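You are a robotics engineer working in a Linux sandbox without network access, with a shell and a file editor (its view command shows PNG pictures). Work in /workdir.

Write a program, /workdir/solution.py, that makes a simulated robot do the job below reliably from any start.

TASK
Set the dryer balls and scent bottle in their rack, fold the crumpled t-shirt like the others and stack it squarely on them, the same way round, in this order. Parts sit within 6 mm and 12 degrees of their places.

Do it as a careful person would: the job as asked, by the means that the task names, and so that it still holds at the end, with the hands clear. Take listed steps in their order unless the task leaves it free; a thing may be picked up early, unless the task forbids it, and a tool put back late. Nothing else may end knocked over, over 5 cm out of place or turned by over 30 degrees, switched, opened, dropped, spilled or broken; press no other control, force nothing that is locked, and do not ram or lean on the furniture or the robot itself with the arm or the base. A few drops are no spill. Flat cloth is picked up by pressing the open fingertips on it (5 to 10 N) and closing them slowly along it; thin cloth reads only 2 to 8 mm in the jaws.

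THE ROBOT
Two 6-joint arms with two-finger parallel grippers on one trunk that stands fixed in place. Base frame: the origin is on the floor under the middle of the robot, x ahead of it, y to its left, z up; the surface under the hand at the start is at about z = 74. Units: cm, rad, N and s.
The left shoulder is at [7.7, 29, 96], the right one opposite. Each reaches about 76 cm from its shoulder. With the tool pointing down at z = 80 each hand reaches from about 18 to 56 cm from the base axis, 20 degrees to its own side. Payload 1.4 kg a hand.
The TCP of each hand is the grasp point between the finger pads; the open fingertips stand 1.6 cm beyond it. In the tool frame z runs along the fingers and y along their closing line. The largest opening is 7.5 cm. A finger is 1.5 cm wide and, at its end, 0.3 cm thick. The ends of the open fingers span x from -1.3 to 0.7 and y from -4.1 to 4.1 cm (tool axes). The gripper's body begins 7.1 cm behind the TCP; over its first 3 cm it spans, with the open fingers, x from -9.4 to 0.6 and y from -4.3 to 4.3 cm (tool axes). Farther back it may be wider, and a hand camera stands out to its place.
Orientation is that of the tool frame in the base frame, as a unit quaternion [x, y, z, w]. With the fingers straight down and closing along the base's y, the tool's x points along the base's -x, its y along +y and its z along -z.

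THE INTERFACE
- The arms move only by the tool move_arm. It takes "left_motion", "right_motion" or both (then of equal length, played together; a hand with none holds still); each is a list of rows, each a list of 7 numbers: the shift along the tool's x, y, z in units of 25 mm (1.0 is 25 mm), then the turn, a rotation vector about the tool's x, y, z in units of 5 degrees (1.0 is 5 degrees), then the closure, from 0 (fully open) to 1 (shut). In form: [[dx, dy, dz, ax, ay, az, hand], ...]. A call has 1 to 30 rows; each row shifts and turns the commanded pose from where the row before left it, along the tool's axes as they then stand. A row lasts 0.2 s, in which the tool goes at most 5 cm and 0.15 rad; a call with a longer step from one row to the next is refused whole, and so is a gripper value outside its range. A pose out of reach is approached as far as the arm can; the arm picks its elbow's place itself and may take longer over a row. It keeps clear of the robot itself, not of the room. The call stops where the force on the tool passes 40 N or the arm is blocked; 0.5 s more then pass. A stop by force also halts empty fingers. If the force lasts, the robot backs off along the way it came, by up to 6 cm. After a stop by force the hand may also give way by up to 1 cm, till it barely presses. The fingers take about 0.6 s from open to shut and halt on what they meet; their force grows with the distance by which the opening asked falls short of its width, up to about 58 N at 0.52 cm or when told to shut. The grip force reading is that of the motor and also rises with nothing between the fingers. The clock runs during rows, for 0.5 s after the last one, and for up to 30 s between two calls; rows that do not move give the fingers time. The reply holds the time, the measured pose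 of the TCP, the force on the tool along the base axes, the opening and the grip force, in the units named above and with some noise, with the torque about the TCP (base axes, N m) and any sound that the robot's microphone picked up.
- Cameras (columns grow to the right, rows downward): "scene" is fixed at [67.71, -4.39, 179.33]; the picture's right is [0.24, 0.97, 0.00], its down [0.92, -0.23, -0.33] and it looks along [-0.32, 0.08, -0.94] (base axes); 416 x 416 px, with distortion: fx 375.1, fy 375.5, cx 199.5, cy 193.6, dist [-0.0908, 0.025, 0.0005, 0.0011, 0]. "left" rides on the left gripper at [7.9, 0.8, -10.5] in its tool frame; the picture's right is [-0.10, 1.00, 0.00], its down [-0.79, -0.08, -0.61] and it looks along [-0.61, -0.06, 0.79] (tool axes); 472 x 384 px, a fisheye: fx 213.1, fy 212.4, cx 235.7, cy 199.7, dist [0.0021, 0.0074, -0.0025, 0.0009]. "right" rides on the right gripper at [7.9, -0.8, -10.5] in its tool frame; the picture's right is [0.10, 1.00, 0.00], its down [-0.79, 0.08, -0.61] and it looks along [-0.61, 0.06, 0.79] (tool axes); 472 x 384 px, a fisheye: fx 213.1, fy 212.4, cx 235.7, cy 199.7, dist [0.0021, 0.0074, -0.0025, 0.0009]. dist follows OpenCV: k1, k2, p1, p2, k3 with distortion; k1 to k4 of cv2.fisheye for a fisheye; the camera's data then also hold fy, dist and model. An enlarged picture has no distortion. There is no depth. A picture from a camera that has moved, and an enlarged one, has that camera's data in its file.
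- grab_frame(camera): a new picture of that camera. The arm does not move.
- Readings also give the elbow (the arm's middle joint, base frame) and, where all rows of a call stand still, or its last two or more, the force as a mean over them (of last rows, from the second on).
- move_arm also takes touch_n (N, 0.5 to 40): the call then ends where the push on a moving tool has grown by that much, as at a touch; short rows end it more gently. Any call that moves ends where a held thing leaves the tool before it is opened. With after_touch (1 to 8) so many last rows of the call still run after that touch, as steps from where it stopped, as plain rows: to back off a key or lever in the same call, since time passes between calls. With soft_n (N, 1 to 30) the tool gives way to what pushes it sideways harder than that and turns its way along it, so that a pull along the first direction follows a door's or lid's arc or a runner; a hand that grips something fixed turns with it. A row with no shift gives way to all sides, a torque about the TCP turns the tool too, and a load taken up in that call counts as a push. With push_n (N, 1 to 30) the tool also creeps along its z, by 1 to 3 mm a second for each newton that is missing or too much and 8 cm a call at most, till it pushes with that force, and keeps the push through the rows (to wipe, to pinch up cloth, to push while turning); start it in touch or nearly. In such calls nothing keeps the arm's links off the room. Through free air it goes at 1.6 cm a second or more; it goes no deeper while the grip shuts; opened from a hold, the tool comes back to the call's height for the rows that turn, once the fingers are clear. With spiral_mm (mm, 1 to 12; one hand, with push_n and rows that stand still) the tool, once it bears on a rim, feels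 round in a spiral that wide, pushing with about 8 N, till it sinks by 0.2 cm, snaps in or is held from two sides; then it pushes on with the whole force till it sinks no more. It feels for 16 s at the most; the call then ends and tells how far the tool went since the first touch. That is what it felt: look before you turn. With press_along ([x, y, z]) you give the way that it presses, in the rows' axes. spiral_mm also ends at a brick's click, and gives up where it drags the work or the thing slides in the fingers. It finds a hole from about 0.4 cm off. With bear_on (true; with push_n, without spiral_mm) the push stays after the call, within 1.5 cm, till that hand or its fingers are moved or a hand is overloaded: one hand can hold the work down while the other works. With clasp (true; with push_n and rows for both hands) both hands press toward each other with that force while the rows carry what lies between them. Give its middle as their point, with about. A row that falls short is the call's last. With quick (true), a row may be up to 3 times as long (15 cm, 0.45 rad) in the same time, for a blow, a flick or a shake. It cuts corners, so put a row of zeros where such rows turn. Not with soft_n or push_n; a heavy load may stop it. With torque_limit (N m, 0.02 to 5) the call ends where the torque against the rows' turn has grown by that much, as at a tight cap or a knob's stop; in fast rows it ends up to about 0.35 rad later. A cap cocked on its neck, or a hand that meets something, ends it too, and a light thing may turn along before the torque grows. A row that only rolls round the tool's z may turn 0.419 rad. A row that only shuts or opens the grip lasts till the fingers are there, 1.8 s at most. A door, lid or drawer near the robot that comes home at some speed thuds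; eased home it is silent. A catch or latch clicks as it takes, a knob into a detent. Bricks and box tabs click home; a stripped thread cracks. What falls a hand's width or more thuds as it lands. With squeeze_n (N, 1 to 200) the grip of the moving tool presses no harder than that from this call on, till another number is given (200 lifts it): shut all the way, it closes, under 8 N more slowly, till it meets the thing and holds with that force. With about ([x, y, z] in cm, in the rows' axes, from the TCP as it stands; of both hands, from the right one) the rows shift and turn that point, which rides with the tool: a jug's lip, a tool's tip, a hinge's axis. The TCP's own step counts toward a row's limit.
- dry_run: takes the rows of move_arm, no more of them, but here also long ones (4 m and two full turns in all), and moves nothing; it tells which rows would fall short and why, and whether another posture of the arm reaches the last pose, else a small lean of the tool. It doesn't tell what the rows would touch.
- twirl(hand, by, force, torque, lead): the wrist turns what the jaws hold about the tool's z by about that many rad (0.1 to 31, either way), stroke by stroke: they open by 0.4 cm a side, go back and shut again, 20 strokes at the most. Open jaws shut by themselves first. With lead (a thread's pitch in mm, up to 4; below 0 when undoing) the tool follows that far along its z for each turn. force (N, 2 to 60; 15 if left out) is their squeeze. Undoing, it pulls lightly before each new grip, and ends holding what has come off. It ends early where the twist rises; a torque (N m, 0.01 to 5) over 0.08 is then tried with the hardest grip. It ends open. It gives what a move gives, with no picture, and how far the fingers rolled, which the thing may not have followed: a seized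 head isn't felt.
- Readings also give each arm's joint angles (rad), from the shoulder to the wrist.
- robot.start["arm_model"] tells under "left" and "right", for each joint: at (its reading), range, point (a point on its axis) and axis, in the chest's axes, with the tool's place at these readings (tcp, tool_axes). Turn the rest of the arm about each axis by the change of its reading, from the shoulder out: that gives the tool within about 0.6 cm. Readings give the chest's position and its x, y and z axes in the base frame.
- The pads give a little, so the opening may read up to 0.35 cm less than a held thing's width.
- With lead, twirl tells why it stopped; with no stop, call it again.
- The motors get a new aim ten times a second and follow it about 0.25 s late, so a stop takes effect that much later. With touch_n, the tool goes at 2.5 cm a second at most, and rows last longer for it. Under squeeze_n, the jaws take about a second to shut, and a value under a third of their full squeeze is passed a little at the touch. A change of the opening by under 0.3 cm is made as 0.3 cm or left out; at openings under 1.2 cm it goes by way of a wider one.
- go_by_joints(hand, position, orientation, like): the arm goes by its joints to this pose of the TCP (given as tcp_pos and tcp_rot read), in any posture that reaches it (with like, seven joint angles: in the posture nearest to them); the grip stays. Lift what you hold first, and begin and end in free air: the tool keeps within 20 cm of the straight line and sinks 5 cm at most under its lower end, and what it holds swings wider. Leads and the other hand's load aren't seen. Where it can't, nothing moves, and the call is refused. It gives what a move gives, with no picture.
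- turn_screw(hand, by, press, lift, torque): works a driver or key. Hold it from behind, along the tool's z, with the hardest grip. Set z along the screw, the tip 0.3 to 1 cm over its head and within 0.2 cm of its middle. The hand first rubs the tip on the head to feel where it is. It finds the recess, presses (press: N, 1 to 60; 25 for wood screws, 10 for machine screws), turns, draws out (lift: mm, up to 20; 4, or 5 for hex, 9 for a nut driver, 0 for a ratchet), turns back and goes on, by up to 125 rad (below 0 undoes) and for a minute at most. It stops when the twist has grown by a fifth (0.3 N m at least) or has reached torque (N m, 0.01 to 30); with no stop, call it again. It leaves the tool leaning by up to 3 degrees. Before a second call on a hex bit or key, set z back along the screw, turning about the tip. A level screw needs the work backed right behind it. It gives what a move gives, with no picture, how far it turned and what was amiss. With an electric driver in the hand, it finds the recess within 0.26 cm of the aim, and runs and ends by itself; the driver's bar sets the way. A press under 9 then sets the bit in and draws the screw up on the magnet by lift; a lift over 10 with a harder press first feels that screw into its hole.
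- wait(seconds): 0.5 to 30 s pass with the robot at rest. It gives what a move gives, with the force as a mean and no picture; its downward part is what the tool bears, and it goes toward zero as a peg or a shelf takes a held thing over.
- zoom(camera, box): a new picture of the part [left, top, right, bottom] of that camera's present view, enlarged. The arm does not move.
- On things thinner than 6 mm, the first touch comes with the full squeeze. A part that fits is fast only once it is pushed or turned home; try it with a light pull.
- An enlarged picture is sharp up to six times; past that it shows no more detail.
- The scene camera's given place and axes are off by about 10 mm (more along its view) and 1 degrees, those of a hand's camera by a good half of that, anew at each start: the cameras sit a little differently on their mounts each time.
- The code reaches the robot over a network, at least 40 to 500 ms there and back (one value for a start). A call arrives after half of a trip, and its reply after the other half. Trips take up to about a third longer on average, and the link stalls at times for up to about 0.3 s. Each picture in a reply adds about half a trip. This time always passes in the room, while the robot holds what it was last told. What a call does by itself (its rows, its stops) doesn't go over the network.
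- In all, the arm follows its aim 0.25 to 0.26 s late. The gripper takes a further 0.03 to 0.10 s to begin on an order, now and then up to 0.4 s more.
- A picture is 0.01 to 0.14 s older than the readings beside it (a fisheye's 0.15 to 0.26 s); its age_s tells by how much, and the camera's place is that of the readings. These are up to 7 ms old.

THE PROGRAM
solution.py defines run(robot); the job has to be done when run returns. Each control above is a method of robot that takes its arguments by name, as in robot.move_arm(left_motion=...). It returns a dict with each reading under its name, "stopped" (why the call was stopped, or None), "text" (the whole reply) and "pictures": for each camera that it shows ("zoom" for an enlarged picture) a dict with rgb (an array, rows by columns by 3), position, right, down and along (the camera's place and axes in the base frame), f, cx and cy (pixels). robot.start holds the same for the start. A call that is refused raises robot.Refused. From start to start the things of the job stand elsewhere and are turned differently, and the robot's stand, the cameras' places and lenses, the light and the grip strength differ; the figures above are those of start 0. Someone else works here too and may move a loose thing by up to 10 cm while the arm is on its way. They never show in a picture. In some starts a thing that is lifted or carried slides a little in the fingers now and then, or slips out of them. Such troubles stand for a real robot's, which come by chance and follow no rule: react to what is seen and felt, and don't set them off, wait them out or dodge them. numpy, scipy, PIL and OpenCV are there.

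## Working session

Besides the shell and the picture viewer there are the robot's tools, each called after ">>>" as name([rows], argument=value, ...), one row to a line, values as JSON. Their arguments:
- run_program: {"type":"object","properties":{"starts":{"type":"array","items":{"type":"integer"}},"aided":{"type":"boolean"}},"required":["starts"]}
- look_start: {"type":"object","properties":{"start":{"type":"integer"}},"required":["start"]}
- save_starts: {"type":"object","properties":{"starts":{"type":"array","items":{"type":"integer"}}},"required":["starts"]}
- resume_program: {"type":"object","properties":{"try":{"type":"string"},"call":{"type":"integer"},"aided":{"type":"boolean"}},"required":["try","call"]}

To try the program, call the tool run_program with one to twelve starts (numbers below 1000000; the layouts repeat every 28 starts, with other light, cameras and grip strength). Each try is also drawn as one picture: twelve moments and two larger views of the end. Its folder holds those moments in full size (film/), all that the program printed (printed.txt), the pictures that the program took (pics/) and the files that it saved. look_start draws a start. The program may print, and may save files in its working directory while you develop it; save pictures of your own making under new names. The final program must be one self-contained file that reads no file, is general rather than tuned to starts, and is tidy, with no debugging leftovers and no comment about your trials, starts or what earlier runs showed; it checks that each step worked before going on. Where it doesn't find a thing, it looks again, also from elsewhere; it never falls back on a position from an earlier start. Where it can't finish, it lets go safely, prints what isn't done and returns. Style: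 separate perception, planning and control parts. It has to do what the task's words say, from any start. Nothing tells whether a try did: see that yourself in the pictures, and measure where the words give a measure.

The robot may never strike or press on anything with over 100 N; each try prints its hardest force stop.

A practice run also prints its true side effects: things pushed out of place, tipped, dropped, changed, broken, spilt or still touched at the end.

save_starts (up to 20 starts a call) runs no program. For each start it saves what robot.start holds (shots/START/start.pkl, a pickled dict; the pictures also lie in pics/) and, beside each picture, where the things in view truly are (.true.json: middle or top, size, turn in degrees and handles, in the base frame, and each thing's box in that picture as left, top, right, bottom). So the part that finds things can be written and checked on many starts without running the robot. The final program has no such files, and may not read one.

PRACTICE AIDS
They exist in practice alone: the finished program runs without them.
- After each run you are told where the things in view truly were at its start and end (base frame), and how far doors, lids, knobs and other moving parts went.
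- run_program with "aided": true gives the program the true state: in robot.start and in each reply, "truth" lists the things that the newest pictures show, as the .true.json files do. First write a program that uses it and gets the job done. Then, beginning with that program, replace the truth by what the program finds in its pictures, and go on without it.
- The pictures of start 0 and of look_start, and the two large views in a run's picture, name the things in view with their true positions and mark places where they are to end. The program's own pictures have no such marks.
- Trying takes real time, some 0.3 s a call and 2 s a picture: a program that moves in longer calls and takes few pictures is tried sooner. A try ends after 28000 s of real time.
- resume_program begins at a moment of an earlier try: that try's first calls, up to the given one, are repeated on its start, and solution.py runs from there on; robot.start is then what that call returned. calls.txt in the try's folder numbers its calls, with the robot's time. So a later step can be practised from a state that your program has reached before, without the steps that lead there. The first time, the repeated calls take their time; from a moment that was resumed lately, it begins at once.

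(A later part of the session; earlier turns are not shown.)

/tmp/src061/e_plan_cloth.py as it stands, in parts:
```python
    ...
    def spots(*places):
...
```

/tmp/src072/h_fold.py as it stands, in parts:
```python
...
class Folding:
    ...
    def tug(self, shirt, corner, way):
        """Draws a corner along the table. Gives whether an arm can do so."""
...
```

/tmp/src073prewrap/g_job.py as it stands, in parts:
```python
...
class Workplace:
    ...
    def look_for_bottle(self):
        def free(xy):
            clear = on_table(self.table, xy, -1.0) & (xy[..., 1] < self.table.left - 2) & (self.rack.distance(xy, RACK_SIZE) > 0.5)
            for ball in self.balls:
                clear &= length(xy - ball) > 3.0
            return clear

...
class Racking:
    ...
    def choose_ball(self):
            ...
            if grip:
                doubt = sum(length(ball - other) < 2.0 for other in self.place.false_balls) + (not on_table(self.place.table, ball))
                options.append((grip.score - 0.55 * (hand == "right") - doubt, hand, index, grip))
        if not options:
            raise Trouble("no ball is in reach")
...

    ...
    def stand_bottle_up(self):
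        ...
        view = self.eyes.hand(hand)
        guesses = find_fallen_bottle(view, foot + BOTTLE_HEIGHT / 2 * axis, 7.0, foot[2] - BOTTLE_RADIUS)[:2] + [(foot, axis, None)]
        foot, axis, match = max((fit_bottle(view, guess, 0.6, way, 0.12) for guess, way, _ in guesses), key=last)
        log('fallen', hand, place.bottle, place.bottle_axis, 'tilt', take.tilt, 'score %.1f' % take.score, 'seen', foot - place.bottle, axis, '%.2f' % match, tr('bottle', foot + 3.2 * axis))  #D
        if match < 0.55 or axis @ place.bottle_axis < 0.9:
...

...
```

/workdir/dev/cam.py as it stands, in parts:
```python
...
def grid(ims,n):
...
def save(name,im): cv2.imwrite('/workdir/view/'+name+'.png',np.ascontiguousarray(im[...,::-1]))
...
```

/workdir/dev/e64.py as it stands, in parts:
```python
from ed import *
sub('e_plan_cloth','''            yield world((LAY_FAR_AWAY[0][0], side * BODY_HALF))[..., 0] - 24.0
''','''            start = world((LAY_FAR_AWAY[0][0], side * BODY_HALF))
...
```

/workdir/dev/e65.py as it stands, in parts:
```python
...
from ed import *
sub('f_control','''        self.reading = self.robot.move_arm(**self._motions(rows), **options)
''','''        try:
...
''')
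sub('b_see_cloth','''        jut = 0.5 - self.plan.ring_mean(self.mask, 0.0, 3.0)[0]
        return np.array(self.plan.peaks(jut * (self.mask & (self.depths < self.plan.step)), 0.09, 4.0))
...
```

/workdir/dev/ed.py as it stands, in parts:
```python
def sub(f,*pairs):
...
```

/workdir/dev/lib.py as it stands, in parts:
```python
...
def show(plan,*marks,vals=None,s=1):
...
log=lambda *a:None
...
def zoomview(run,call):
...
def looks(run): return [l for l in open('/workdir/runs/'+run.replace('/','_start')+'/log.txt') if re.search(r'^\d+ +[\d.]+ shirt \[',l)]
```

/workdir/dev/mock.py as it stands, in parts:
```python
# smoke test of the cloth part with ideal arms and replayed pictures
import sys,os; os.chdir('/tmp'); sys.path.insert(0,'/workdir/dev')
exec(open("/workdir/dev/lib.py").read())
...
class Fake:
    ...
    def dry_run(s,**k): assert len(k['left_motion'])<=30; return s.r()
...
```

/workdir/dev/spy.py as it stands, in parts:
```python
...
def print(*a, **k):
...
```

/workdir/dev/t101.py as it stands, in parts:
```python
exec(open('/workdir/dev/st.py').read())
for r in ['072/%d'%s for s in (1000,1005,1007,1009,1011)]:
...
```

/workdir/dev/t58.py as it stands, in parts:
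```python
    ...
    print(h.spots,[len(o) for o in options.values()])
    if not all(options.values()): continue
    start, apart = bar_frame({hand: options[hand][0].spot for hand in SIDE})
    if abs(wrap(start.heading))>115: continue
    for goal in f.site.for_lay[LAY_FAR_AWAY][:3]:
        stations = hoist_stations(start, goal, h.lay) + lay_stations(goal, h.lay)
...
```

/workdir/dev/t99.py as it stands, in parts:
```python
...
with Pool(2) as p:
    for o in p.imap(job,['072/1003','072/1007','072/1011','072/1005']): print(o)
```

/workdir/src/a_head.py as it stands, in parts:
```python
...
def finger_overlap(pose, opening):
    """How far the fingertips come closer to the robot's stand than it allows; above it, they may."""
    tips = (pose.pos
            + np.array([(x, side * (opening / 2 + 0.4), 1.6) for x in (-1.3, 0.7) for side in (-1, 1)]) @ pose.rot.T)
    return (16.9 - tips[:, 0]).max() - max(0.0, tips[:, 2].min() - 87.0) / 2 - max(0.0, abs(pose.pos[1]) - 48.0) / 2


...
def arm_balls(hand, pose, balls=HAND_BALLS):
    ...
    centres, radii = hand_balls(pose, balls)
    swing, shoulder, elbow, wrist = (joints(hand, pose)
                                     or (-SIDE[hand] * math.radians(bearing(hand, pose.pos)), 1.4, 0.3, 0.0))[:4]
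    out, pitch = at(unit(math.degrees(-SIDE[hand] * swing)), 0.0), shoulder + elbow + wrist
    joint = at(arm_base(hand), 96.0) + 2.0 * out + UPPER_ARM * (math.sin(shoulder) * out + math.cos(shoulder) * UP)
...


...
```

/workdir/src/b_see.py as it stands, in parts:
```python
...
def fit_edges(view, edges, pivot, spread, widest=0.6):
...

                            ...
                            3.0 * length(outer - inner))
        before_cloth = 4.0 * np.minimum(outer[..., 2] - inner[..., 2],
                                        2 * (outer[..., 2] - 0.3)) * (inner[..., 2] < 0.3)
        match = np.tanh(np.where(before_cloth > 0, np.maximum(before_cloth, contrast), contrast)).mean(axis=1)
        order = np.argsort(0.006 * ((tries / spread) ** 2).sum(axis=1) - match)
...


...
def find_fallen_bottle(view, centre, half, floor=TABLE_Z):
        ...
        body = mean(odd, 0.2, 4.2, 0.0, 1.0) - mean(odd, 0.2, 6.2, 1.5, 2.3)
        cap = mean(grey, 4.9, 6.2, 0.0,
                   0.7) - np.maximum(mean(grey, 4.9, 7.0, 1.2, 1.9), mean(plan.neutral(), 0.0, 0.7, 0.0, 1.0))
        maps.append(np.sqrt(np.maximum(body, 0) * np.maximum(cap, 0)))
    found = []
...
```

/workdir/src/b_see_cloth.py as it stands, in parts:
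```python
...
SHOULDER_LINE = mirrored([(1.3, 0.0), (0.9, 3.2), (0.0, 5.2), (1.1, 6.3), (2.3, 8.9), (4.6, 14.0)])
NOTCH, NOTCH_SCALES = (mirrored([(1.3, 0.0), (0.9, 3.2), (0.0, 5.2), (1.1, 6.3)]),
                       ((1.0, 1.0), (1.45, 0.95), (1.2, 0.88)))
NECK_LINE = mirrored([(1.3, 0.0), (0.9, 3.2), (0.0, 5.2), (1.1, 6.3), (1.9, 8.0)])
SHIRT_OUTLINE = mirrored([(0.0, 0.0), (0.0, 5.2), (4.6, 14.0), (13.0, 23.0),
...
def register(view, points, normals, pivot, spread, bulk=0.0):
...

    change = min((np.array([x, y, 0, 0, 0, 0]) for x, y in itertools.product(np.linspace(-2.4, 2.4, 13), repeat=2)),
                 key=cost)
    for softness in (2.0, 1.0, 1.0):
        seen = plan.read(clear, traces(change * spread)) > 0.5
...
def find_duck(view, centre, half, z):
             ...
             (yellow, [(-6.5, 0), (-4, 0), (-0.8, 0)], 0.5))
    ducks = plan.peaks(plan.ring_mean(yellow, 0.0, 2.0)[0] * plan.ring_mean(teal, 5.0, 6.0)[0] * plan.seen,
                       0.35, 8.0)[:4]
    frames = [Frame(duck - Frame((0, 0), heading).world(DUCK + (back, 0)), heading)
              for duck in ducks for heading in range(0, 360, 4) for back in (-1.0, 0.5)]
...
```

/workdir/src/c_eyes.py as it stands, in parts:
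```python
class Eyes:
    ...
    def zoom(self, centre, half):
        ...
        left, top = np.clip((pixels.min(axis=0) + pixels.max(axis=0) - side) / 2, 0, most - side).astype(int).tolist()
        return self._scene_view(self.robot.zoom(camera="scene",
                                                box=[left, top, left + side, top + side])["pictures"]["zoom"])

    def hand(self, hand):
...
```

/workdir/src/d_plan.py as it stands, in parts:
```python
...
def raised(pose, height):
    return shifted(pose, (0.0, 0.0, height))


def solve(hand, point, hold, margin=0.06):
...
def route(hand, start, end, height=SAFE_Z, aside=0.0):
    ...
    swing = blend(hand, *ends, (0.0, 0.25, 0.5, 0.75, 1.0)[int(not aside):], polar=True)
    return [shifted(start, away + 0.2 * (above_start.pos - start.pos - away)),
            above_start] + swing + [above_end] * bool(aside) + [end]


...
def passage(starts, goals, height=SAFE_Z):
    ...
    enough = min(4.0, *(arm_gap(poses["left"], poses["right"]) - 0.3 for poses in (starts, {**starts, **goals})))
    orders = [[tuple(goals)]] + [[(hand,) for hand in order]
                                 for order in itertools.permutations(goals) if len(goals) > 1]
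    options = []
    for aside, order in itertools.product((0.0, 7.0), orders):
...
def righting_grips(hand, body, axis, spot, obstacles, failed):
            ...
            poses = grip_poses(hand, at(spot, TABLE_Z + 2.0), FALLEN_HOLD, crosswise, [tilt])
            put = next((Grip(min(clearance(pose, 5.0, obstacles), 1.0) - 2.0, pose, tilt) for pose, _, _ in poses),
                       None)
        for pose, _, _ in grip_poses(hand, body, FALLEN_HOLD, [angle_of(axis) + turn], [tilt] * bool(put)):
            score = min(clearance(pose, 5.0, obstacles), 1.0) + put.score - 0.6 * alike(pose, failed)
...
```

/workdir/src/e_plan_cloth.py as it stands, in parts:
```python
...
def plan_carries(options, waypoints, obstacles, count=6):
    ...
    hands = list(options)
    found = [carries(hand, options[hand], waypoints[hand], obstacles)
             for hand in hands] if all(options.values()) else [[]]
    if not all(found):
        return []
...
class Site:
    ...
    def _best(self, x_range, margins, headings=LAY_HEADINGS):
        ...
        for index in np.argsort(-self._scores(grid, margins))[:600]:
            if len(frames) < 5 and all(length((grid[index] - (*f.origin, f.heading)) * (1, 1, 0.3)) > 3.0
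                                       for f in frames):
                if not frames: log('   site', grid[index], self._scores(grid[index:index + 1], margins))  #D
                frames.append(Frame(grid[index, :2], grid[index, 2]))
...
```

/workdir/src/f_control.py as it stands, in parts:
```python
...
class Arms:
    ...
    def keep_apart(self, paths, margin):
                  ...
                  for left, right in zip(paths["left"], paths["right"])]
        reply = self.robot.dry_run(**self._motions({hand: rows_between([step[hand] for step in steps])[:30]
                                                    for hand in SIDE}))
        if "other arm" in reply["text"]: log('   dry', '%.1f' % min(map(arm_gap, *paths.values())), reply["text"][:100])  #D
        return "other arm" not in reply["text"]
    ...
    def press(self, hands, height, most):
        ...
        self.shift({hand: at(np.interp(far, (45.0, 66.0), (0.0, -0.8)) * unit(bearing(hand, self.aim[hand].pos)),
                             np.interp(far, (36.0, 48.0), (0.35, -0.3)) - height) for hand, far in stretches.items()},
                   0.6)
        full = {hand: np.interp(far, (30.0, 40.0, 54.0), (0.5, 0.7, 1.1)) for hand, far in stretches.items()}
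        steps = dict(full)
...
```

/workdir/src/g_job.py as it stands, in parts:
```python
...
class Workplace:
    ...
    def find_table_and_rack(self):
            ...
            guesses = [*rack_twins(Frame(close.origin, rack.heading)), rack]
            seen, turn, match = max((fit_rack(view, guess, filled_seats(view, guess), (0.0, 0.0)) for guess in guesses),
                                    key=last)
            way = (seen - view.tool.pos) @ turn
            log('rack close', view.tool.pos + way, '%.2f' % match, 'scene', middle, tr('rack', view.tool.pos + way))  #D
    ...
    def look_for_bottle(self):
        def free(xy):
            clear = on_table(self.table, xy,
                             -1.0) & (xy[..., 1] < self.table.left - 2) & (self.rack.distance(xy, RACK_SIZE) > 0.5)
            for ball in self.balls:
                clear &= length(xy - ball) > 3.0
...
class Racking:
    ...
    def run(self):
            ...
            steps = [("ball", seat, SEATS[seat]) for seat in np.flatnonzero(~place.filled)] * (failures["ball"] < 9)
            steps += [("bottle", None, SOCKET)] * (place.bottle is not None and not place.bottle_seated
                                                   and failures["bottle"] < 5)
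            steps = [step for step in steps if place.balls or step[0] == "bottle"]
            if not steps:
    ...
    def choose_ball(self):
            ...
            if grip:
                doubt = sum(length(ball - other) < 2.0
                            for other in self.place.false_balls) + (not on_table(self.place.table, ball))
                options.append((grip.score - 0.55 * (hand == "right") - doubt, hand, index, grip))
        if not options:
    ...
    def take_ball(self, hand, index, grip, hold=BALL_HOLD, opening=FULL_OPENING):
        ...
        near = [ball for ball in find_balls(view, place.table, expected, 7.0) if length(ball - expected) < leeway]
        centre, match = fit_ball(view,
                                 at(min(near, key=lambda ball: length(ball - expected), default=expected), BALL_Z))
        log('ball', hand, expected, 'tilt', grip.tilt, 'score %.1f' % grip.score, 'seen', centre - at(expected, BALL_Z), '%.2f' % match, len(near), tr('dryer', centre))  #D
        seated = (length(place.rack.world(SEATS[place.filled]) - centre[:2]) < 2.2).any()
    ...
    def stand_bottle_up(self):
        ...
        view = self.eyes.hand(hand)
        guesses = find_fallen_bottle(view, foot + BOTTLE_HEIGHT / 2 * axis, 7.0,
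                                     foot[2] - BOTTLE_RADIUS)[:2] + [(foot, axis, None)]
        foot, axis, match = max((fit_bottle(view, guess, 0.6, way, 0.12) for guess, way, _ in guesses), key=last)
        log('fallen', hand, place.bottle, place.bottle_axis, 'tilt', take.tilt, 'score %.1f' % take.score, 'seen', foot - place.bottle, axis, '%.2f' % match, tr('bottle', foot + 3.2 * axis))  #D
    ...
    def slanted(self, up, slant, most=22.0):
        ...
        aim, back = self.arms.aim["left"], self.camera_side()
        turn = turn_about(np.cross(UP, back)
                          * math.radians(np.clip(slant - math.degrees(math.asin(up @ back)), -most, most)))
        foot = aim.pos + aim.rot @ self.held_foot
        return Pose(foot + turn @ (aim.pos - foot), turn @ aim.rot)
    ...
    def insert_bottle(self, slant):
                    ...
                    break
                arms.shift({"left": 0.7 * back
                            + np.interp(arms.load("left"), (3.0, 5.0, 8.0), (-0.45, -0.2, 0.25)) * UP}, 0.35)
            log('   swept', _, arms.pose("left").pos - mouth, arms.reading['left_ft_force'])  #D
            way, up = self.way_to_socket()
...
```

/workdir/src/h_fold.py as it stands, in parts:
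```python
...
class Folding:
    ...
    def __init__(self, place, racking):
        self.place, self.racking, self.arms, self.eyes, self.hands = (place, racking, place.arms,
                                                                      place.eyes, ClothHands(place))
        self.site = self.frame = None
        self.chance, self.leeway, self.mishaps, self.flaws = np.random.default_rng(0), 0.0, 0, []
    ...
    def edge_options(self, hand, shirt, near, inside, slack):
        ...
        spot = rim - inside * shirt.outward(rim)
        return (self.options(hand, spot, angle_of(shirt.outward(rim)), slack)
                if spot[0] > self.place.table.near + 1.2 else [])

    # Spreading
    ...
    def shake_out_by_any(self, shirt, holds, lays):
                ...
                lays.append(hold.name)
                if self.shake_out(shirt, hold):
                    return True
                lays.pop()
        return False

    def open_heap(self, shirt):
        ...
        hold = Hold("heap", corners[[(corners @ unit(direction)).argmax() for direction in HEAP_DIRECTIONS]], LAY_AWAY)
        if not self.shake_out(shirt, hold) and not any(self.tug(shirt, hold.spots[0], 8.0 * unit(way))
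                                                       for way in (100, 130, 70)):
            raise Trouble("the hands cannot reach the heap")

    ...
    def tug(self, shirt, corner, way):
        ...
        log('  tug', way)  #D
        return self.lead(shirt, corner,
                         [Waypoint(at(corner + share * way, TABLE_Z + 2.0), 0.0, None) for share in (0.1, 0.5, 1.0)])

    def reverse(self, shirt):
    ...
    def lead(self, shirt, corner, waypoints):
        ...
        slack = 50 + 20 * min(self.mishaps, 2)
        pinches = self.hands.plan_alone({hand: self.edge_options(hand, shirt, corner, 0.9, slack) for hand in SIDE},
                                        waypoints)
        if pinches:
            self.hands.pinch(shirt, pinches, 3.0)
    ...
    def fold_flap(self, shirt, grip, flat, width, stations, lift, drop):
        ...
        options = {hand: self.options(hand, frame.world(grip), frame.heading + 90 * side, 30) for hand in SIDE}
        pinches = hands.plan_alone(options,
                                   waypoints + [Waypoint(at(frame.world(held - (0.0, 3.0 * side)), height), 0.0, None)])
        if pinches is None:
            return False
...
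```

```bash
cd /workdir; cat > /tmp/e.py <<'EOF'
import sys; sys.path.insert(0,'/workdir/dev')
from ed import *
sub('a_head','''    tips = (pose.pos
            + np.array([(x, side * (opening / 2 + 0.4), 1.6) for x in (-1.3, 0.7) for side in (-1, 1)]) @ pose.rot.T)
''','''    corners = np.array([(x, side * (opening / 2 + 0.4), 1.6) for x in (-1.3, 0.7) for side in (-1, 1)])
    tips = pose.pos + corners @ pose.rot.T
''','''    swing, shoulder, elbow, wrist = (joints(hand, pose)
                                     or (-SIDE[hand] * math.radians(bearing(hand, pose.pos)), 1.4, 0.3, 0.0))[:4]
''','''    outstretched = (-SIDE[hand] * math.radians(bearing(hand, pose.pos)), 1.4, 0.3, 0.0)
    swing, shoulder, elbow, wrist = (joints(hand, pose) or outstretched)[:4]
''')
sub('b_see','''        before_cloth = 4.0 * np.minimum(outer[..., 2] - inner[..., 2],
                                        2 * (outer[..., 2] - 0.3)) * (inner[..., 2] < 0.3)
''','''        before_cloth = (4.0 * np.minimum(outer[..., 2] - inner[..., 2], 2 * (outer[..., 2] - 0.3))
                        * (inner[..., 2] < 0.3))
''','''        cap = mean(grey, 4.9, 6.2, 0.0,
                   0.7) - np.maximum(mean(grey, 4.9, 7.0, 1.2, 1.9), mean(plan.neutral(), 0.0, 0.7, 0.0, 1.0))
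''','''        cap = (mean(grey, 4.9, 6.2, 0.0, 0.7)
               - np.maximum(mean(grey, 4.9, 7.0, 1.2, 1.9), mean(plan.neutral(), 0.0, 0.7, 0.0, 1.0)))
''')
sub('b_see_cloth','''NOTCH, NOTCH_SCALES = (mirrored([(1.3, 0.0), (0.9, 3.2), (0.0, 5.2), (1.1, 6.3)]),
                       ((1.0, 1.0), (1.45, 0.95), (1.2, 0.88)))
''','''NOTCH = mirrored([(1.3, 0.0), (0.9, 3.2), (0.0, 5.2), (1.1, 6.3)])
NOTCH_SCALES = ((1.0, 1.0), (1.45, 0.95), (1.2, 0.88))
''','''    change = min((np.array([x, y, 0, 0, 0, 0]) for x, y in itertools.product(np.linspace(-2.4, 2.4, 13), repeat=2)),
                 key=cost)
''','''    shifts = itertools.product(np.linspace(-2.4, 2.4, 13), repeat=2)
    change = min((np.array([x, y, 0, 0, 0, 0]) for x, y in shifts), key=cost)
''','''    ducks = plan.peaks(plan.ring_mean(yellow, 0.0, 2.0)[0] * plan.ring_mean(teal, 5.0, 6.0)[0] * plan.seen,
                       0.35, 8.0)[:4]
''','''    yellow_on_teal = plan.ring_mean(yellow, 0.0, 2.0)[0] * plan.ring_mean(teal, 5.0, 6.0)[0] * plan.seen
    ducks = plan.peaks(yellow_on_teal, 0.35, 8.0)[:4]
''')
sub('c_eyes','''        return self._scene_view(self.robot.zoom(camera="scene",
                                                box=[left, top, left + side, top + side])["pictures"]["zoom"])
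''','''        reply = self.robot.zoom(camera="scene", box=[left, top, left + side, top + side])
        return self._scene_view(reply["pictures"]["zoom"])
''')
sub('d_plan','''    return [shifted(start, away + 0.2 * (above_start.pos - start.pos - away)),
            above_start] + swing + [above_end] * bool(aside) + [end]
''','''    clear = shifted(start, away + 0.2 * (above_start.pos - start.pos - away))
    return [clear, above_start] + swing + [above_end] * bool(aside) + [end]
''','''    orders = [[tuple(goals)]] + [[(hand,) for hand in order]
                                 for order in itertools.permutations(goals) if len(goals) > 1]
''','''    orders = [[tuple(goals)]]
    orders += [[(hand,) for hand in order] for order in itertools.permutations(goals) if len(goals) > 1]
''','''            put = next((Grip(min(clearance(pose, 5.0, obstacles), 1.0) - 2.0, pose, tilt) for pose, _, _ in poses),
                       None)
''','''            puts = (Grip(min(clearance(pose, 5.0, obstacles), 1.0) - 2.0, pose, tilt) for pose, _, _ in poses)
            put = next(puts, None)
''')
sub('e_plan_cloth','''    found = [carries(hand, options[hand], waypoints[hand], obstacles)
             for hand in hands] if all(options.values()) else [[]]
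''','''    if not all(options.values()):
        return []
    found = [carries(hand, options[hand], waypoints[hand], obstacles) for hand in hands]
''','''            if len(frames) < 5 and all(length((grid[index] - (*f.origin, f.heading)) * (1, 1, 0.3)) > 3.0
                                       for f in frames):
''','''            distances = (length((grid[index] - (*frame.origin, frame.heading)) * (1, 1, 0.3)) for frame in frames)
            if len(frames) < 5 and all(distance > 3.0 for distance in distances):
''')
sub('f_control','''        reply = self.robot.dry_run(**self._motions({hand: rows_between([step[hand] for step in steps])[:30]
                                                    for hand in SIDE}))
''','''        rows = {hand: rows_between([step[hand] for step in steps])[:30] for hand in SIDE}
        reply = self.robot.dry_run(**self._motions(rows))
''','''        return shifted(pose,
                       (np.clip(finger_overlap(pose, FULL_OPENING * (1 - self.closure[hand])), 0.0, 1.5), 0.0, 0.0))
''','''        overlap = finger_overlap(pose, FULL_OPENING * (1 - self.closure[hand]))
        return shifted(pose, (np.clip(overlap, 0.0, 1.5), 0.0, 0.0))
''','''- height) for hand, far in stretches.items()},
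                   0.6)
''','''- height)
                    for hand, far in stretches.items()}, 0.6)
''')
sub('g_job','''            seen, turn, match = max((fit_rack(view, guess, filled_seats(view, guess), (0.0, 0.0)) for guess in guesses),
                                    key=last)
''','''            fits = [fit_rack(view, guess, filled_seats(view, guess), (0.0, 0.0)) for guess in guesses]
            seen, turn, match = max(fits, key=last)
''','''            clear = on_table(self.table, xy,
                             -1.0) & (xy[..., 1] < self.table.left - 2) & (self.rack.distance(xy, RACK_SIZE) > 0.5)
''','''            clear = on_table(self.table, xy, -1.0) & (xy[..., 1] < self.table.left - 2)
            clear &= self.rack.distance(xy, RACK_SIZE) > 0.5
''','''            steps += [("bottle", None, SOCKET)] * (place.bottle is not None and not place.bottle_seated
                                                   and failures["bottle"] < 5)
''','''            if place.bottle is not None and not place.bottle_seated and failures["bottle"] < 5:
                steps.append(("bottle", None, SOCKET))
''','''                doubt = sum(length(ball - other) < 2.0
                            for other in self.place.false_balls) + (not on_table(self.place.table, ball))
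''','''                doubt = sum(length(ball - other) < 2.0 for other in self.place.false_balls)
                doubt += not on_table(self.place.table, ball)
''','''        centre, match = fit_ball(view,
                                 at(min(near, key=lambda ball: length(ball - expected), default=expected), BALL_Z))
''','''        nearest = min(near, key=lambda ball: length(ball - expected), default=expected)
        centre, match = fit_ball(view, at(nearest, BALL_Z))
''','''        guesses = find_fallen_bottle(view, foot + BOTTLE_HEIGHT / 2 * axis, 7.0,
                                     foot[2] - BOTTLE_RADIUS)[:2] + [(foot, axis, None)]
''','''        guesses = find_fallen_bottle(view, foot + BOTTLE_HEIGHT / 2 * axis, 7.0, foot[2] - BOTTLE_RADIUS)[:2]
        guesses.append((foot, axis, None))
''','''        turn = turn_about(np.cross(UP, back)
                          * math.radians(np.clip(slant - math.degrees(math.asin(up @ back)), -most, most)))
''','''        angle = np.clip(slant - math.degrees(math.asin(up @ back)), -most, most)
        turn = turn_about(np.cross(UP, back) * math.radians(angle))
''','''                arms.shift({"left": 0.7 * back
                            + np.interp(arms.load("left"), (3.0, 5.0, 8.0), (-0.45, -0.2, 0.25)) * UP}, 0.35)
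''','''                rise = np.interp(arms.load("left"), (3.0, 5.0, 8.0), (-0.45, -0.2, 0.25))
                arms.shift({"left": 0.7 * back + rise * UP}, 0.35)
''')
sub('h_fold','''        self.place, self.racking, self.arms, self.eyes, self.hands = (place, racking, place.arms,
                                                                      place.eyes, ClothHands(place))
''','''        self.place, self.racking, self.arms, self.eyes = place, racking, place.arms, place.eyes
        self.hands = ClothHands(place)
''','''        return (self.options(hand, spot, angle_of(shirt.outward(rim)), slack)
                if spot[0] > self.place.table.near + 1.2 else [])
''','''        if spot[0] <= self.place.table.near + 1.2:
            return []
        return self.options(hand, spot, angle_of(shirt.outward(rim)), slack)
''','''        if not self.shake_out(shirt, hold) and not any(self.tug(shirt, hold.spots[0], 8.0 * unit(way))
                                                       for way in (100, 130, 70)):
''','''        if self.shake_out(shirt, hold):
            return
        if not any(self.tug(shirt, hold.spots[0], 8.0 * unit(way)) for way in (100, 130, 70)):
''','''        return self.lead(shirt, corner,
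                         [Waypoint(at(corner + share * way, TABLE_Z + 2.0), 0.0, None) for share in (0.1, 0.5, 1.0)])
''','''        waypoints = [Waypoint(at(corner + share * way, TABLE_Z + 2.0), 0.0, None) for share in (0.1, 0.5, 1.0)]
        return self.lead(shirt, corner, waypoints)
''','''        pinches = self.hands.plan_alone({hand: self.edge_options(hand, shirt, corner, 0.9, slack) for hand in SIDE},
                                        waypoints)
''','''        options = {hand: self.edge_options(hand, shirt, corner, 0.9, slack) for hand in SIDE}
        pinches = self.hands.plan_alone(options, waypoints)
''','''        pinches = hands.plan_alone(options,
                                   waypoints + [Waypoint(at(frame.world(held - (0.0, 3.0 * side)), height), 0.0, None)])
''','''        farthest = Waypoint(at(frame.world(held - (0.0, 3.0 * side)), height), 0.0, None)
        pinches = hands.plan_alone(options, waypoints + [farthest])
''')
EOF
python /tmp/e.py; python dev/wrap.py; sed -n '/^class Racking/,$p' src/g_job.py | grep -v '#D$'
```

```text
class Racking:
    """Sets the balls and the bottle in the rack."""

    def __init__(self, place):
        self.place, self.arms, self.eyes = place, place.arms, place.eyes
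        self.tilts, self.residuals, self.failed, self.drawn = {}, [], [], 0
        self.held_foot, self.held_up, self.bottle_on_rack = None, None, False

    def run(self):
        """Gives what is left undone."""
        place, failures = self.place, {"ball": 0, "bottle": 0}
        for _ in range(14):
            place.look_at_rack()
            place.look_for_balls()
            if not self.bottle_on_rack and failures["bottle"] < 5:
                self.locate_bottle()
            steps = [("ball", seat, SEATS[seat]) for seat in np.flatnonzero(~place.filled)] * (failures["ball"] < 9)
            if place.bottle is not None and not place.bottle_seated and failures["bottle"] < 5:
                steps.append(("bottle", None, SOCKET))
            steps = [step for step in steps if place.balls or step[0] == "bottle"]
            if not steps:
                break
            steps.sort(key=lambda step: (failures[step[0]] // 2, step[0] == "ball",
                                         -stretch("left", place.rack.world(step[2]))))
            for kind, seat, _ in steps:
                try:
                    if kind == "bottle" and place.bottle_axis[2] < 0.5:
                        self.stand_bottle_up()
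                        break
                    if kind == "bottle":
                        self.seat_bottle()
                    elif place.balls and not self.seat_ball(seat):
                        break
                except Trouble as trouble:
                    print(f"Racking a {kind}: {trouble}.")
                    failures[kind] += 1
                    self.put_down_all()
                    break
        if self.residuals:
            self.eyes.offset[:2] += np.median(self.residuals, axis=0)
        self.residuals, place.cloth = [], np.zeros((0, 2))
        empty = int((~place.filled).sum())
        place.balls = [ball for ball in place.balls if on_table(place.table, ball)][:empty]
        return ([f"{empty} of the balls not in the rack"] * (empty > 0)
                + ["the bottle not in the rack"] * (not place.bottle_seated))

    def mend(self):
        """Looks whether all is still in the rack, and puts back what is not. Gives what is left undone."""
        place = self.place
        for _ in range(2):
            standing, _, offset = place.look_at_socket()
            seated = place.bottle_seated and standing > 0.7 and (offset is None or length(offset) < 1.2)
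            if seated and place.filled.all():
                return []
        place.bottle_seated = self.bottle_on_rack = seated
        return self.run()

    def put_down_all(self):
        """Sets down whatever a hand still holds, on a free spot or else where it is."""
        arms = self.arms
        for hand in SIDE:
            try:
                if arms.closure[hand] == 1 and arms.opening(hand) > 1.0:
                    self.set_aside(hand)
                elif arms.closure[hand] > 0:
                    arms.shift({hand: (0, 0, max(0.0, SAFE_Z - arms.aim[hand].pos[2]))})
                    arms.set_opening([hand], FULL_OPENING)
            except Trouble as trouble:
                print(f"Putting a thing down: {trouble}.")
                arms.let_go_gently()
                arms.closure[hand] = 0.0

    def set_aside(self, hand):
        """Sets the held ball or bottle down where both hands reach it. Gives that spot."""
        obstacles, options = self.place.obstacles(), []
        for spot in relay_spots(self.place.table, obstacles)[::3]:
            if self.arms.opening(hand) > 3.5:
                grip = best_grip(hand, at(spot, BALL_Z + 0.3), BALL_HOLD, 6.4, obstacles)
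            else:
                grip = best_grip(hand, at(spot, TABLE_Z + BOTTLE_WAIST),
                                 BOTTLE_HOLD, 4.0, obstacles, [self.tilts[hand]])
            options += [(grip.score - 0.01 * len(options), grip.pose, spot)] if grip else []
        if not options:
            raise Trouble("there is no free spot on the table")
        _, pose, spot = max(options, key=first)
        self.set_down(hand, pose)
        return spot

    def set_down(self, hand, pose):
        self.arms.travel({hand: raised(pose, 3.0)})
        self.arms.settle({hand: pose.pos + (0, 0, 3.0)}, 0.6, 1)
        self.arms.shift({hand: (0, 0, -3.4 if self.arms.opening(hand) > 3.5 else -4.6)}, 1.0)
        self.let_go(hand)

    def let_go(self, hand):
        self.arms.set_opening([hand], self.arms.opening(hand) + 0.7)
        self.arms.set_opening([hand], min(self.arms.opening(hand) + 1.2, 6.4))
        self.arms.shift({hand: (0, 0, HOVER)})
        self.arms.closure[hand] = 0.0

    def check_hold(self, hand, width):
        if abs(self.arms.opening(hand) - width) > 0.6:
            raise Trouble(f"nothing is held: the {hand} hand reads {self.arms.opening(hand)} cm")

    def sight_hole(self, hand, spot):
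        """The hand's view, where it shows a hole of the rack, and the turn that levels it. Follows a moved rack."""
        for last_look in (False, True):
            view = self.eyes.hand(hand)
            free = view.screens
            view.screens = free + [(view.tool.pos, view.opening / 2 + 0.6)]
            hole, turn, match = fit_rack(view, self.place.rack, self.place.filled, spot)
            view.screens = free
            if match > (0.4 if last_look else 0.5):
                return view, hole, turn
            if not last_look:
                pose, before = self.arms.aim[hand], self.place.rack.world(spot)
                self.place.look_at_rack()
                self.arms.travel({hand: shifted(raised(pose, 1.5), at(self.place.rack.world(spot) - before, 0.0))})
        raise Trouble("the rack is not seen from the hand")

    # The balls

    def choose_ball(self):
        """The hand and the ball that are easiest, the left hand being the one that reaches the rack."""
        options = []
        for hand, (index, ball) in itertools.product(SIDE, enumerate(self.place.balls)):
            grip = best_grip(hand, at(ball, BALL_Z), BALL_HOLD, FULL_OPENING,
                             self.place.obstacles(ball), failed=self.failed)
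            if grip:
                doubt = sum(length(ball - other) < 2.0 for other in self.place.false_balls)
                doubt += not on_table(self.place.table, ball)
                options.append((grip.score - 0.55 * (hand == "right") - doubt, hand, index, grip))
        if not options:
            raise Trouble("no ball is in reach")
        return max(options, key=first)[1:]

    def take_ball(self, hand, index, grip, hold=BALL_HOLD, opening=FULL_OPENING):
        place, arms = self.place, self.arms
        expected, leeway = place.balls.pop(index), 3.3 + 1.2 * min(len(self.failed), 2)
        self.failed.append(grip.pose)
        arms.park([OTHER[hand]])
        arms.travel({hand: raised(grip.pose, HOVER)})
        view = self.eyes.hand(hand)
        near = [ball for ball in find_balls(view, place.table, expected, 7.0) if length(ball - expected) < leeway]
        nearest = min(near, key=lambda ball: length(ball - expected), default=expected)
        centre, match = fit_ball(view, at(nearest, BALL_Z))
        seated = (length(place.rack.world(SEATS[place.filled]) - centre[:2]) < 2.2).any()
        if match < (0.28 if near else 0.6) or length(centre[:2] - expected) > leeway or seated:
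            place.false_balls += [expected] * int(not near or seated)
            raise Trouble("the ball is not where it was")
        self.residuals.append(centre[:2] - expected)
        target = centre - arms.pose(hand).rot @ hold
        arms.plan_opening([hand], opening)
        arms.shift({hand: target + 4.0 * UP - arms.pose(hand).pos})
        arms.settle({hand: target + 4.0 * UP}, 0.4, 2, (1, 1, 0))
        centre, match = fit_ball(self.eyes.hand(hand), centre)
        if match < 0.25:
            raise Trouble("the ball has gone")
        target = centre - arms.pose(hand).rot @ hold
        arms.settle({hand: target}, 0.45, 1, (1, 1, 0))
        arms.shift({hand: target - arms.pose(hand).pos}, 2.0)
        arms.settle({hand: target}, 0.6, 2, (0, 0, 1))
        arms.shut([hand], BALL_FORCE)
        self.check_hold(hand, 2 * BALL_RADIUS - 0.25)
        self.failed.pop()

    def draw_out(self, hand, index, grip):
        """Slides a ball away from the shirt. Were it lifted there, cloth caught with it would come along."""
        place, self.drawn = self.place, self.drawn + 1
        way = way_out(hand, grip.pose, place.table, place.obstacles(place.balls[index]))
        self.take_ball(hand, index, grip, SHALLOW_BALL_HOLD, 6.8)
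        self.arms.shift({hand: way}, 1.5)
        self.arms.shift({hand: -0.6 * UP}, 1.0)
        self.let_go(hand)

    def seat_ball(self, seat):
        """Gives whether a ball went into the seat; if not, one was moved to make it easier."""
        place, arms = self.place, self.arms
        hand, index, grip = self.choose_ball()
        if self.drawn < 3 and clearance(grip.pose, FULL_OPENING, place.heap()) < 0.9:
            self.draw_out(hand, index, grip)
            return False
        if hand == "right":
            self.take_ball(hand, index, grip)
            spot = self.set_aside(hand)
            place.balls.append(spot)
            hand, index = "left", -1
            grip = best_grip(hand, at(spot, BALL_Z), BALL_HOLD, FULL_OPENING, place.obstacles(spot))
        put = best_grip(hand, at(place.rack.world(SEATS[seat]), SEATED_BALL_Z + 0.3), BALL_HOLD, 6.4, place.obstacles())
        if put is None or grip is None:
            raise Trouble("the seat is out of reach")
        self.take_ball(hand, index, grip)
        arms.travel({hand: raised(put.pose, 5.5)})
        self.check_hold(hand, 2 * BALL_RADIUS - 0.25)
        view, hole, turn = self.sight_hole(hand, SEATS[seat])
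        way = (hole - view.tool.pos - view.tool.rot @ BALL_HOLD) @ turn
        target = view.tool.pos + way + (SEATED_BALL_Z - RACK_Z + 0.3) * UP
        arms.shift({hand: target + (0, 0, 2.5) - arms.pose(hand).pos})
        arms.settle({hand: target}, 0.4, 2, (1, 1, 0))
        arms.shift({hand: target - arms.pose(hand).pos}, 1.5)
        if arms.load(hand) < 3.0:
            arms.settle({hand: target + 0.4 * UP}, 0.6, 1, (0, 0, 1))
        self.check_hold(hand, 2 * BALL_RADIUS - 0.25)
        self.let_go(hand)
        place.filled[seat] = True
        return True

    # The bottle

    def locate_bottle(self):
        """Finds the bottle. Once it has been handled, it may stand at its socket."""
        place = self.place
        if place.bottle_handled:
            standing, lying, _ = place.look_at_socket()
            self.bottle_on_rack = standing > max(lying, 0.72)
        if self.bottle_on_rack:
            place.bottle, place.bottle_axis = place.socket(), UP
        else:
            place.look_for_bottle()

    def take_bottle(self, hand, grip):
        place, arms = self.place, self.arms
        self.failed.append(grip.pose)
        arms.park([OTHER[hand]])
        arms.travel({hand: raised(grip.pose, HOVER)})
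        view = self.eyes.hand(hand)
        guesses = [foot for foot, _ in find_bottle(view, place.bottle, 4.0)[:2]] + [place.bottle]
        foot, up, match = max((fit_bottle(view, guess, 0.7) for guess in guesses), key=last)
        if match < 0.65:
            place.false_bottles.append(place.bottle)
            self.bottle_on_rack = False
            raise Trouble("the bottle is not where it was")
        self.tilts[hand] = grip.tilt
        self.grasp_bottle(hand, foot, up)
        self.failed.pop()

    def stand_bottle_up(self):
        """Takes the fallen bottle across its body, turns the hand by a right angle and sets the bottle on its foot."""
        place, arms = self.place, self.arms
        foot, axis, obstacles = place.bottle, place.bottle_axis, place.obstacles(place.bottle)
        plans = [(righting_grips(hand, foot + FALLEN_WAIST * axis, axis, spot, obstacles, self.failed), hand)
                 for spot in relay_spots(place.table, obstacles)[::6] for hand in SIDE]
        plans = [(*plan, hand) for plan, hand in plans if plan]
        if not plans:
            raise Trouble("the fallen bottle is out of reach")
        _, take, put, hand = max(plans, key=first)
        self.failed.append(take.pose)
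        arms.park([OTHER[hand]])
        arms.travel({hand: raised(take.pose, HOVER)})
        view = self.eyes.hand(hand)
        guesses = find_fallen_bottle(view, foot + BOTTLE_HEIGHT / 2 * axis, 7.0, foot[2] - BOTTLE_RADIUS)[:2]
        guesses.append((foot, axis, None))
        foot, axis, match = max((fit_bottle(view, guess, 0.6, way, 0.12) for guess, way, _ in guesses), key=last)
        if match < 0.55 or axis @ place.bottle_axis < 0.9:
            place.false_bottles.append(place.bottle)
            raise Trouble("the fallen bottle is not where it was")
        self.tilts[hand] = put.tilt
        self.grasp_bottle(hand, foot, axis, FALLEN_WAIST, FALLEN_HOLD, 0.45)
        self.set_down(hand, put.pose)

    def grasp_bottle(self, hand, foot, up, waist=BOTTLE_WAIST, hold=BOTTLE_HOLD, least_match=0.6):
        """Comes down on the bottle in two steps, looking at it after each, and shuts."""
        place, arms = self.place, self.arms
        place.bottle, place.bottle_axis, place.bottle_handled, self.bottle_on_rack = None, UP, True, False
        arms.plan_opening([hand], 6.0 if up[2] > 0.5 else 5.0)
        for height in (4.5, 0.0):
            target = foot + waist * up + height * UP - arms.pose(hand).rot @ hold
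            arms.shift({hand: target - arms.pose(hand).pos}, 2.0)
            arms.settle({hand: target}, 0.35, 2)
            foot, up, match = fit_bottle(self.eyes.hand(hand), foot, 0.5, up)
            if match < least_match:
                raise Trouble("the bottle has gone")
        tool = arms.pose(hand)
        arms.shut([hand], BOTTLE_FORCE)
        self.check_hold(hand, 2 * BOTTLE_RADIUS - 0.1)
        self.held_foot, self.held_up = (foot - tool.pos) @ tool.rot * (1, 0, 1), up @ tool.rot * (1, 0, 1)
        self.held_up /= length(self.held_up)

    def way_to_socket(self, in_air=False):
        """The true way from the held bottle's foot to the socket's mouth, and the bottle's axis; it may have slid."""
        self.check_hold("left", 2 * BOTTLE_RADIUS - 0.1)
        view, hole, turn = self.sight_hole("left", SOCKET)
        tool = view.tool
        foot, up = tool.pos + tool.rot @ self.held_foot, tool.rot @ self.held_up
        fits = [fit_bottle(view, foot, spread, up, sway) for spread, sway in ((0.3, 0.04), (0.6, 0.15))]
        slid = last(fits[1]) > last(fits[0]) + 0.1
        if last(fits[int(slid)]) > 0.6:
            foot, up, _ = fits[int(slid)]
        if in_air and slid:
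            self.held_foot, self.held_up = (foot - tool.pos) @ tool.rot, up @ tool.rot
        return (hole - foot) @ turn, up @ turn

    def camera_side(self):
        return -at(unit(yaw_and_lean(self.arms.aim["left"].rot)[0]), 0.0)

    def slanted(self, up, slant, most=22.0):
        """The hand's pose that turns the held bottle about its foot, till it leans to the camera by the angle slant."""
        aim, back = self.arms.aim["left"], self.camera_side()
        angle = np.clip(slant - math.degrees(math.asin(up @ back)), -most, most)
        turn = turn_about(np.cross(UP, back) * math.radians(angle))
        foot = aim.pos + aim.rot @ self.held_foot
        return Pose(foot + turn @ (aim.pos - foot), turn @ aim.rot)

    def right_bottle(self, up, slant):
        """Presses the bottle upright into its socket; it leans hardly more than by the slant it came with."""
        arms, back = self.arms, self.camera_side()
        slack = (arms.aim["left"].pos - arms.pose("left").pos) @ back
        pose = shifted(self.slanted(up, 0, slant + 3.0), -0.6 * slack * back - 0.8 * UP * (arms.load("left") < 8.0))
        arms.move({"left": [pose]}, 1.0)

    def seat_bottle(self):
        """Takes the bottle to its socket, by way of a better spot on the table if the hand would have to lean much."""
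        place, arms = self.place, self.arms
        socket, obstacles = place.socket(), place.obstacles(place.bottle)
        direct = bottle_grips("left", place.bottle, socket, obstacles, self.failed, BOTTLE_SLANTS)
        alone = best_grip("left", socket + BOTTLE_WAIST * UP, BOTTLE_HOLD,
                          4.0, obstacles, np.add(TILTS, BOTTLE_SLANTS[0]))
        if alone is None:
            raise Trouble("the bottle's socket is out of reach")
        if self.bottle_on_rack:
            arms.travel({"left": raised(alone.pose, HOVER)})
            self.inspect_socket(1.0)
            if place.bottle_seated:
                return
            if not self.bottle_on_rack:
                raise Trouble("the bottle is not at its socket")
        if direct is None or direct[0] < alone.score - 0.1:
            relays = []
            for spot in at(relay_spots(place.table, obstacles)[::5], TABLE_Z):
                onward = bottle_grips("left", spot, socket, obstacles, self.failed, BOTTLE_SLANTS)
                for hand in SIDE:
                    there = bottle_grips(hand, place.bottle, spot, obstacles, self.failed)
                    if there and onward:
                        relays.append((min(there[0], onward[0]), hand, there, onward, spot))
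                if relays and max(relays, key=first)[0] > alone.score - 0.1:
                    break
            if relays and (direct is None or max(relays, key=first)[0] > direct[0] + 0.2):
                _, hand, (_, take, put), direct, spot = max(relays, key=first)
                self.take_bottle(hand, take)
                self.set_down(hand, put.pose)
                place.bottle = spot
        if direct is None:
            raise Trouble("the bottle is out of reach")
        _, take, put = direct
        slant = put.tilt - take.tilt
        self.take_bottle("left", take)
        arms.travel({"left": raised(put.pose, SOCKET_DEPTH + 4.0)})
        self.insert_bottle(slant)
        for tries in range(4):
            self.let_go("left")
            foot, up = self.inspect_socket(0.7 + 0.2 * tries)
            if place.bottle_seated or not self.bottle_on_rack or tries == 3:
                break
            arms.move({"left": [Pose(arms.aim["left"].pos, put.pose.rot)]})
            self.grasp_bottle("left", foot, up)
            way, up = self.way_to_socket()
            if tries == 1 or length(way[:2]) > 1.2:
                self.insert_bottle(slant)
            else:
                self.right_bottle(up, slant)
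        if not place.bottle_seated:
            raise Trouble("the bottle does not stand in its socket")

    def inspect_socket(self, leeway):
        """Tells from above whether the bottle stands in its socket right, wrong or not. Gives its foot and axis."""
        place = self.place
        view, hole, turn = self.sight_hole("left", SOCKET)
        fits = [fit_bottle(view, hole - depth * turn[:, 2], spread, turn[:, 2], sway)
                for depth, spread, sway in ((SOCKET_DEPTH, 0.15, 0.05), (0.8, 0.4, 0.2))]
        foot, up, match = fits[int(last(fits[1]) > last(fits[0]) + 0.12)]
        top = (foot + BOTTLE_HEIGHT * up - hole) @ turn
        pose, askew = self.arms.aim["left"], length(top[:2])
        standing, lying, offset = place.look_at_socket()
        from_hand = match > 0.55 and top[2] > 4.5 and (standing > min(lying, 0.72) or match > 0.88)
        from_above = standing > 0.82 and offset is not None
        self.bottle_on_rack = from_hand or from_above
        if match > 0.65 and askew < leeway:
            place.bottle_seated = (self.bottle_on_rack and top[2] < BOTTLE_HEIGHT - 0.5
                                   and (offset is None or length(offset) < 0.95))
        else:
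            place.bottle_seated = from_above and length(offset) < 0.65 and (match < 0.8 or askew < 1.4)
        place.bottle = place.socket() if self.bottle_on_rack else None
        if place.bottle_seated or not self.bottle_on_rack:
            return foot, up
        self.arms.travel({"left": pose})
        if offset is None or askew > leeway or top[2] > BOTTLE_HEIGHT - 0.5:
            return foot, up
        view, hole, turn = self.sight_hole("left", SOCKET)
        up = at(offset, (CAP_FOOT + BOTTLE_HEIGHT) / 2)
        return fit_bottle(view, hole - SOCKET_DEPTH * turn[:, 2], 0.2, turn @ up / length(up))[:2]

    def lift_bottle(self):
        """Lifts the bottle clear of the rack. The arm first gives up its pull, which would drag the rack along."""
        arms = self.arms
        rise = RACK_Z + BOTTLE_WAIST + 4.0 - arms.aim["left"].pos[2]
        if rise > 2.0:
            arms.shift({"left": at(0.75 * (arms.pose("left").pos - arms.aim["left"].pos), 0.5)}, 1.0)
        arms.shift({"left": max(0.0, rise) * UP})

    def insert_bottle(self, slant):
        """Dips the low edge of the slanted bottle into the socket and draws it down the wall, which centres it."""
        arms, back = self.arms, self.camera_side()
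        for short, aside in ((0.8, 0.0), (0.6, 0.0), (1.1, 0.3), (0.5, -0.3)):
            self.lift_bottle()
            way, up = self.way_to_socket(in_air=True)
            arms.move({"left": [shifted(self.slanted(up, slant), way + 2.6 * UP - 0.8 * back)]}, 1.5)
            mouth = self.way_to_socket(in_air=True)[0] + arms.pose("left").pos
            arms.settle({"left": mouth + 1.1 * UP - short * back + aside * np.cross(UP, back)}, 0.15, 4, (1, 1, 0.6))
            arms.shift({"left": (mouth[2] - 0.6 - arms.pose("left").pos[2]) * UP}, 0.5)
            touch = arms.pose("left").pos[2]
            for _ in range(7):
                moved = arms.pose("left").pos - mouth
                if touch - arms.pose("left").pos[2] > 0.85 or moved[2] < -1.5 or moved @ back > 0.7:
                    break
                rise = np.interp(arms.load("left"), (3.0, 5.0, 8.0), (-0.45, -0.2, 0.25))
                arms.shift({"left": 0.7 * back + rise * UP}, 0.35)
            way, up = self.way_to_socket()
            drop, depth = touch - arms.pose("left").pos[2], mouth[2] - arms.pose("left").pos[2]
            seen_inside = (way @ back > 0.1 and way[2] > 0.3
                           and np.average((way[2], depth, drop + 0.3), weights=(1, 1, 2)) > 0.65)
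            if seen_inside or (drop > 0.75 and depth > 0.75 and way @ back > -0.5 and length(way[:2]) < 1.9):
                self.right_bottle(up, slant)
                return
        self.lift_bottle()
        raise Trouble("the bottle does not go into its socket")
```

```bash
cd /workdir; cat > dev/t104.py <<'EOF'
exec(open('/workdir/dev/lib.py').read())
num=lambda s:np.array(re.findall(r'-?\d+\.?\d*',s),float)
for f in sorted(glob.glob('/workdir/runs/06[1-3]*/log.txt')+glob.glob('/workdir/runs/07[12]*/log.txt')):
    sites=[]; heap=0; k=-1; bad=False
    for l in open(f):
        if '   site [' in l: sites.append(num(l.split('site')[1])[:3])
        if 'hold heap' in l: heap+=1; bad=False
        bad|='PRINT' in l
        m=re.search(r'^\d+ +[\d.]+ shirt \[.*?\] area (\d+) collar \[(.*?)\] (-?\d+) ([\d.]+) body \[(.*?)\] (-?\d+) ([\d.]+) (True|False)(?:.*neck \[(.*?)\])?',l)
        if m: k+=1
        if m and heap and int(m[1])>450:
            G=Frame(sites[1][:2],sites[1][2]); ok=float(m[4])<.2
            print(f[14:-8].ljust(15),k,m[1].rjust(4),'collar',G.local(num(m[2])).round(0),'%4.0f'%wrap(float(m[3])-G.heading),m[4],'body %4.0f'%wrap(float(m[6])-G.heading),m[7],m[8][0],'true',G.local(num(m[9])).round(0) if m[9] else '','' if ok else '<<<<',bad*'!'); break
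EOF
python dev/t104.py | awk '/<<<</ || NR%4==0'; python dev/t104.py | wc -l
```

```text
061_start13     1  926 collar [ -2. -17.]  123 0.37 body  123 1.83 F true [-29.  14.] <<<< 
061_start15     1 1164 collar [-24.  13.]  -56 0.08 body  -59 1.34 F true [-23.  12.]  
061_start25     1 1151 collar [-24.  15.]  -57 0.05 body  -57 1.28 F true [-23.  14.]  
062_start1      2 1223 collar [-23.  15.]  -56 0.09 body  -57 1.24 F true [-23.  14.]  
062_start17     1 1174 collar [-24.  13.]  -57 0.05 body  -56 1.05 F true [-24.  13.]  
062_start26     1 1157 collar [-26.  15.]  -59 0.08 body  -63 1.34 F true [-25.  14.]  
063_start32     1  472 collar [-19. -13.]    3 0.28 body   92 2.77 F true [-8. -1.] <<<< 
063_start36     18  465 collar [-24.  -3.]  -36 0.32 body   75 2.76 F true [-12.   1.] <<<< !
063_start39     1 1162 collar [-21.  17.]  -61 0.10 body  -64 1.20 F true [-21.  14.]  
063_start47     1 1195 collar [-24.  14.]  -55 0.06 body  -58 1.26 F true [-24.  12.]  
071_start116    1 1002 collar [-24.  19.]  -63 0.14 body  -13 1.66 F true [-24.  17.]  
071_start169    1 1202 collar [-25.  14.]  -56 0.05 body  -57 1.15 F true [-25.  13.]  
071_start174    1  947 collar [  0. -17.]  122 0.37 body  168 1.50 F true [-22.  11.] <<<< 
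071_start204    1  975 collar [-23.  16.]  -58 0.18 body  -17 1.73 F true [-23.  16.]  
072_start1001   1 1219 collar [-23.  16.]  -61 0.10 body  -62 1.24 F true   
072_start1002   4  505 collar [ -2. -14.]   58 0.22 body    5 2.33 F true  <<<< !
072_start1004   1 1000 collar [-25.  17.]  -59 0.20 body  -10 1.59 F true  <<<< 
072_start1005   1 1192 collar [-25.  16.]  -58 0.08 body  -59 1.19 F true   
072_start1008   1 1050 collar [ -9. -19.]   81 0.31 body  -96 1.38 F true  <<<< 
072_start1009   1 1064 collar [-24.  17.]  -63 0.13 body  -13 1.56 F true   
58
```

```bash
cd /workdir; cat > dev/t105.py <<'EOF'
exec(open('/workdir/dev/st.py').read())
ims=[]
for r in ('061/13','071/174','072/1008','072/1004','072/1007'):
    L=looks(r); n=int(L[1].split()[0]); S=state(r); pile=S['place']['pile']
    g=[l for l in open('/workdir/runs/'+r.replace('/','_start')+'/log.txt') if '   site [' in l][1]; g=np.array(re.findall(r'-?\d+\.?\d*',g.split('site')[1]),float); G=Frame(g[:2],g[2])
    s=find_shirt(zoomview(r,n),G.world((-14,0)),32,pile); E=Frame(G.world((-24,15)),G.heading-58)
    F,mis=snap_frame(s,E,spaced(SHOULDER_LINE,1.)[0]); print(r,G.local(F.origin),F.heading-G.heading,mis.mean())
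    ims.append(show(s.plan,E.world(spaced(SHOULDER_LINE,1.)[0]),np.array(shoulder_spots(s,E,10.)),s=2))
cam.save('a',cam.grid(ims,3))
EOF
python dev/t105.py
```

```text
061/13 [-20.98  14.75] -80.2851738917413 0.38623548
071/174 [-19.18  15.16] -88.16728760834377 0.8727701
072/1008 [-23.18  17.47] -64.3645997903204 0.27702007
072/1004 [-23.6   16.88] -61.032722524389314 0.4560501
072/1007 [-24.64  15.12] -57.08592673445211 0.17199224
```

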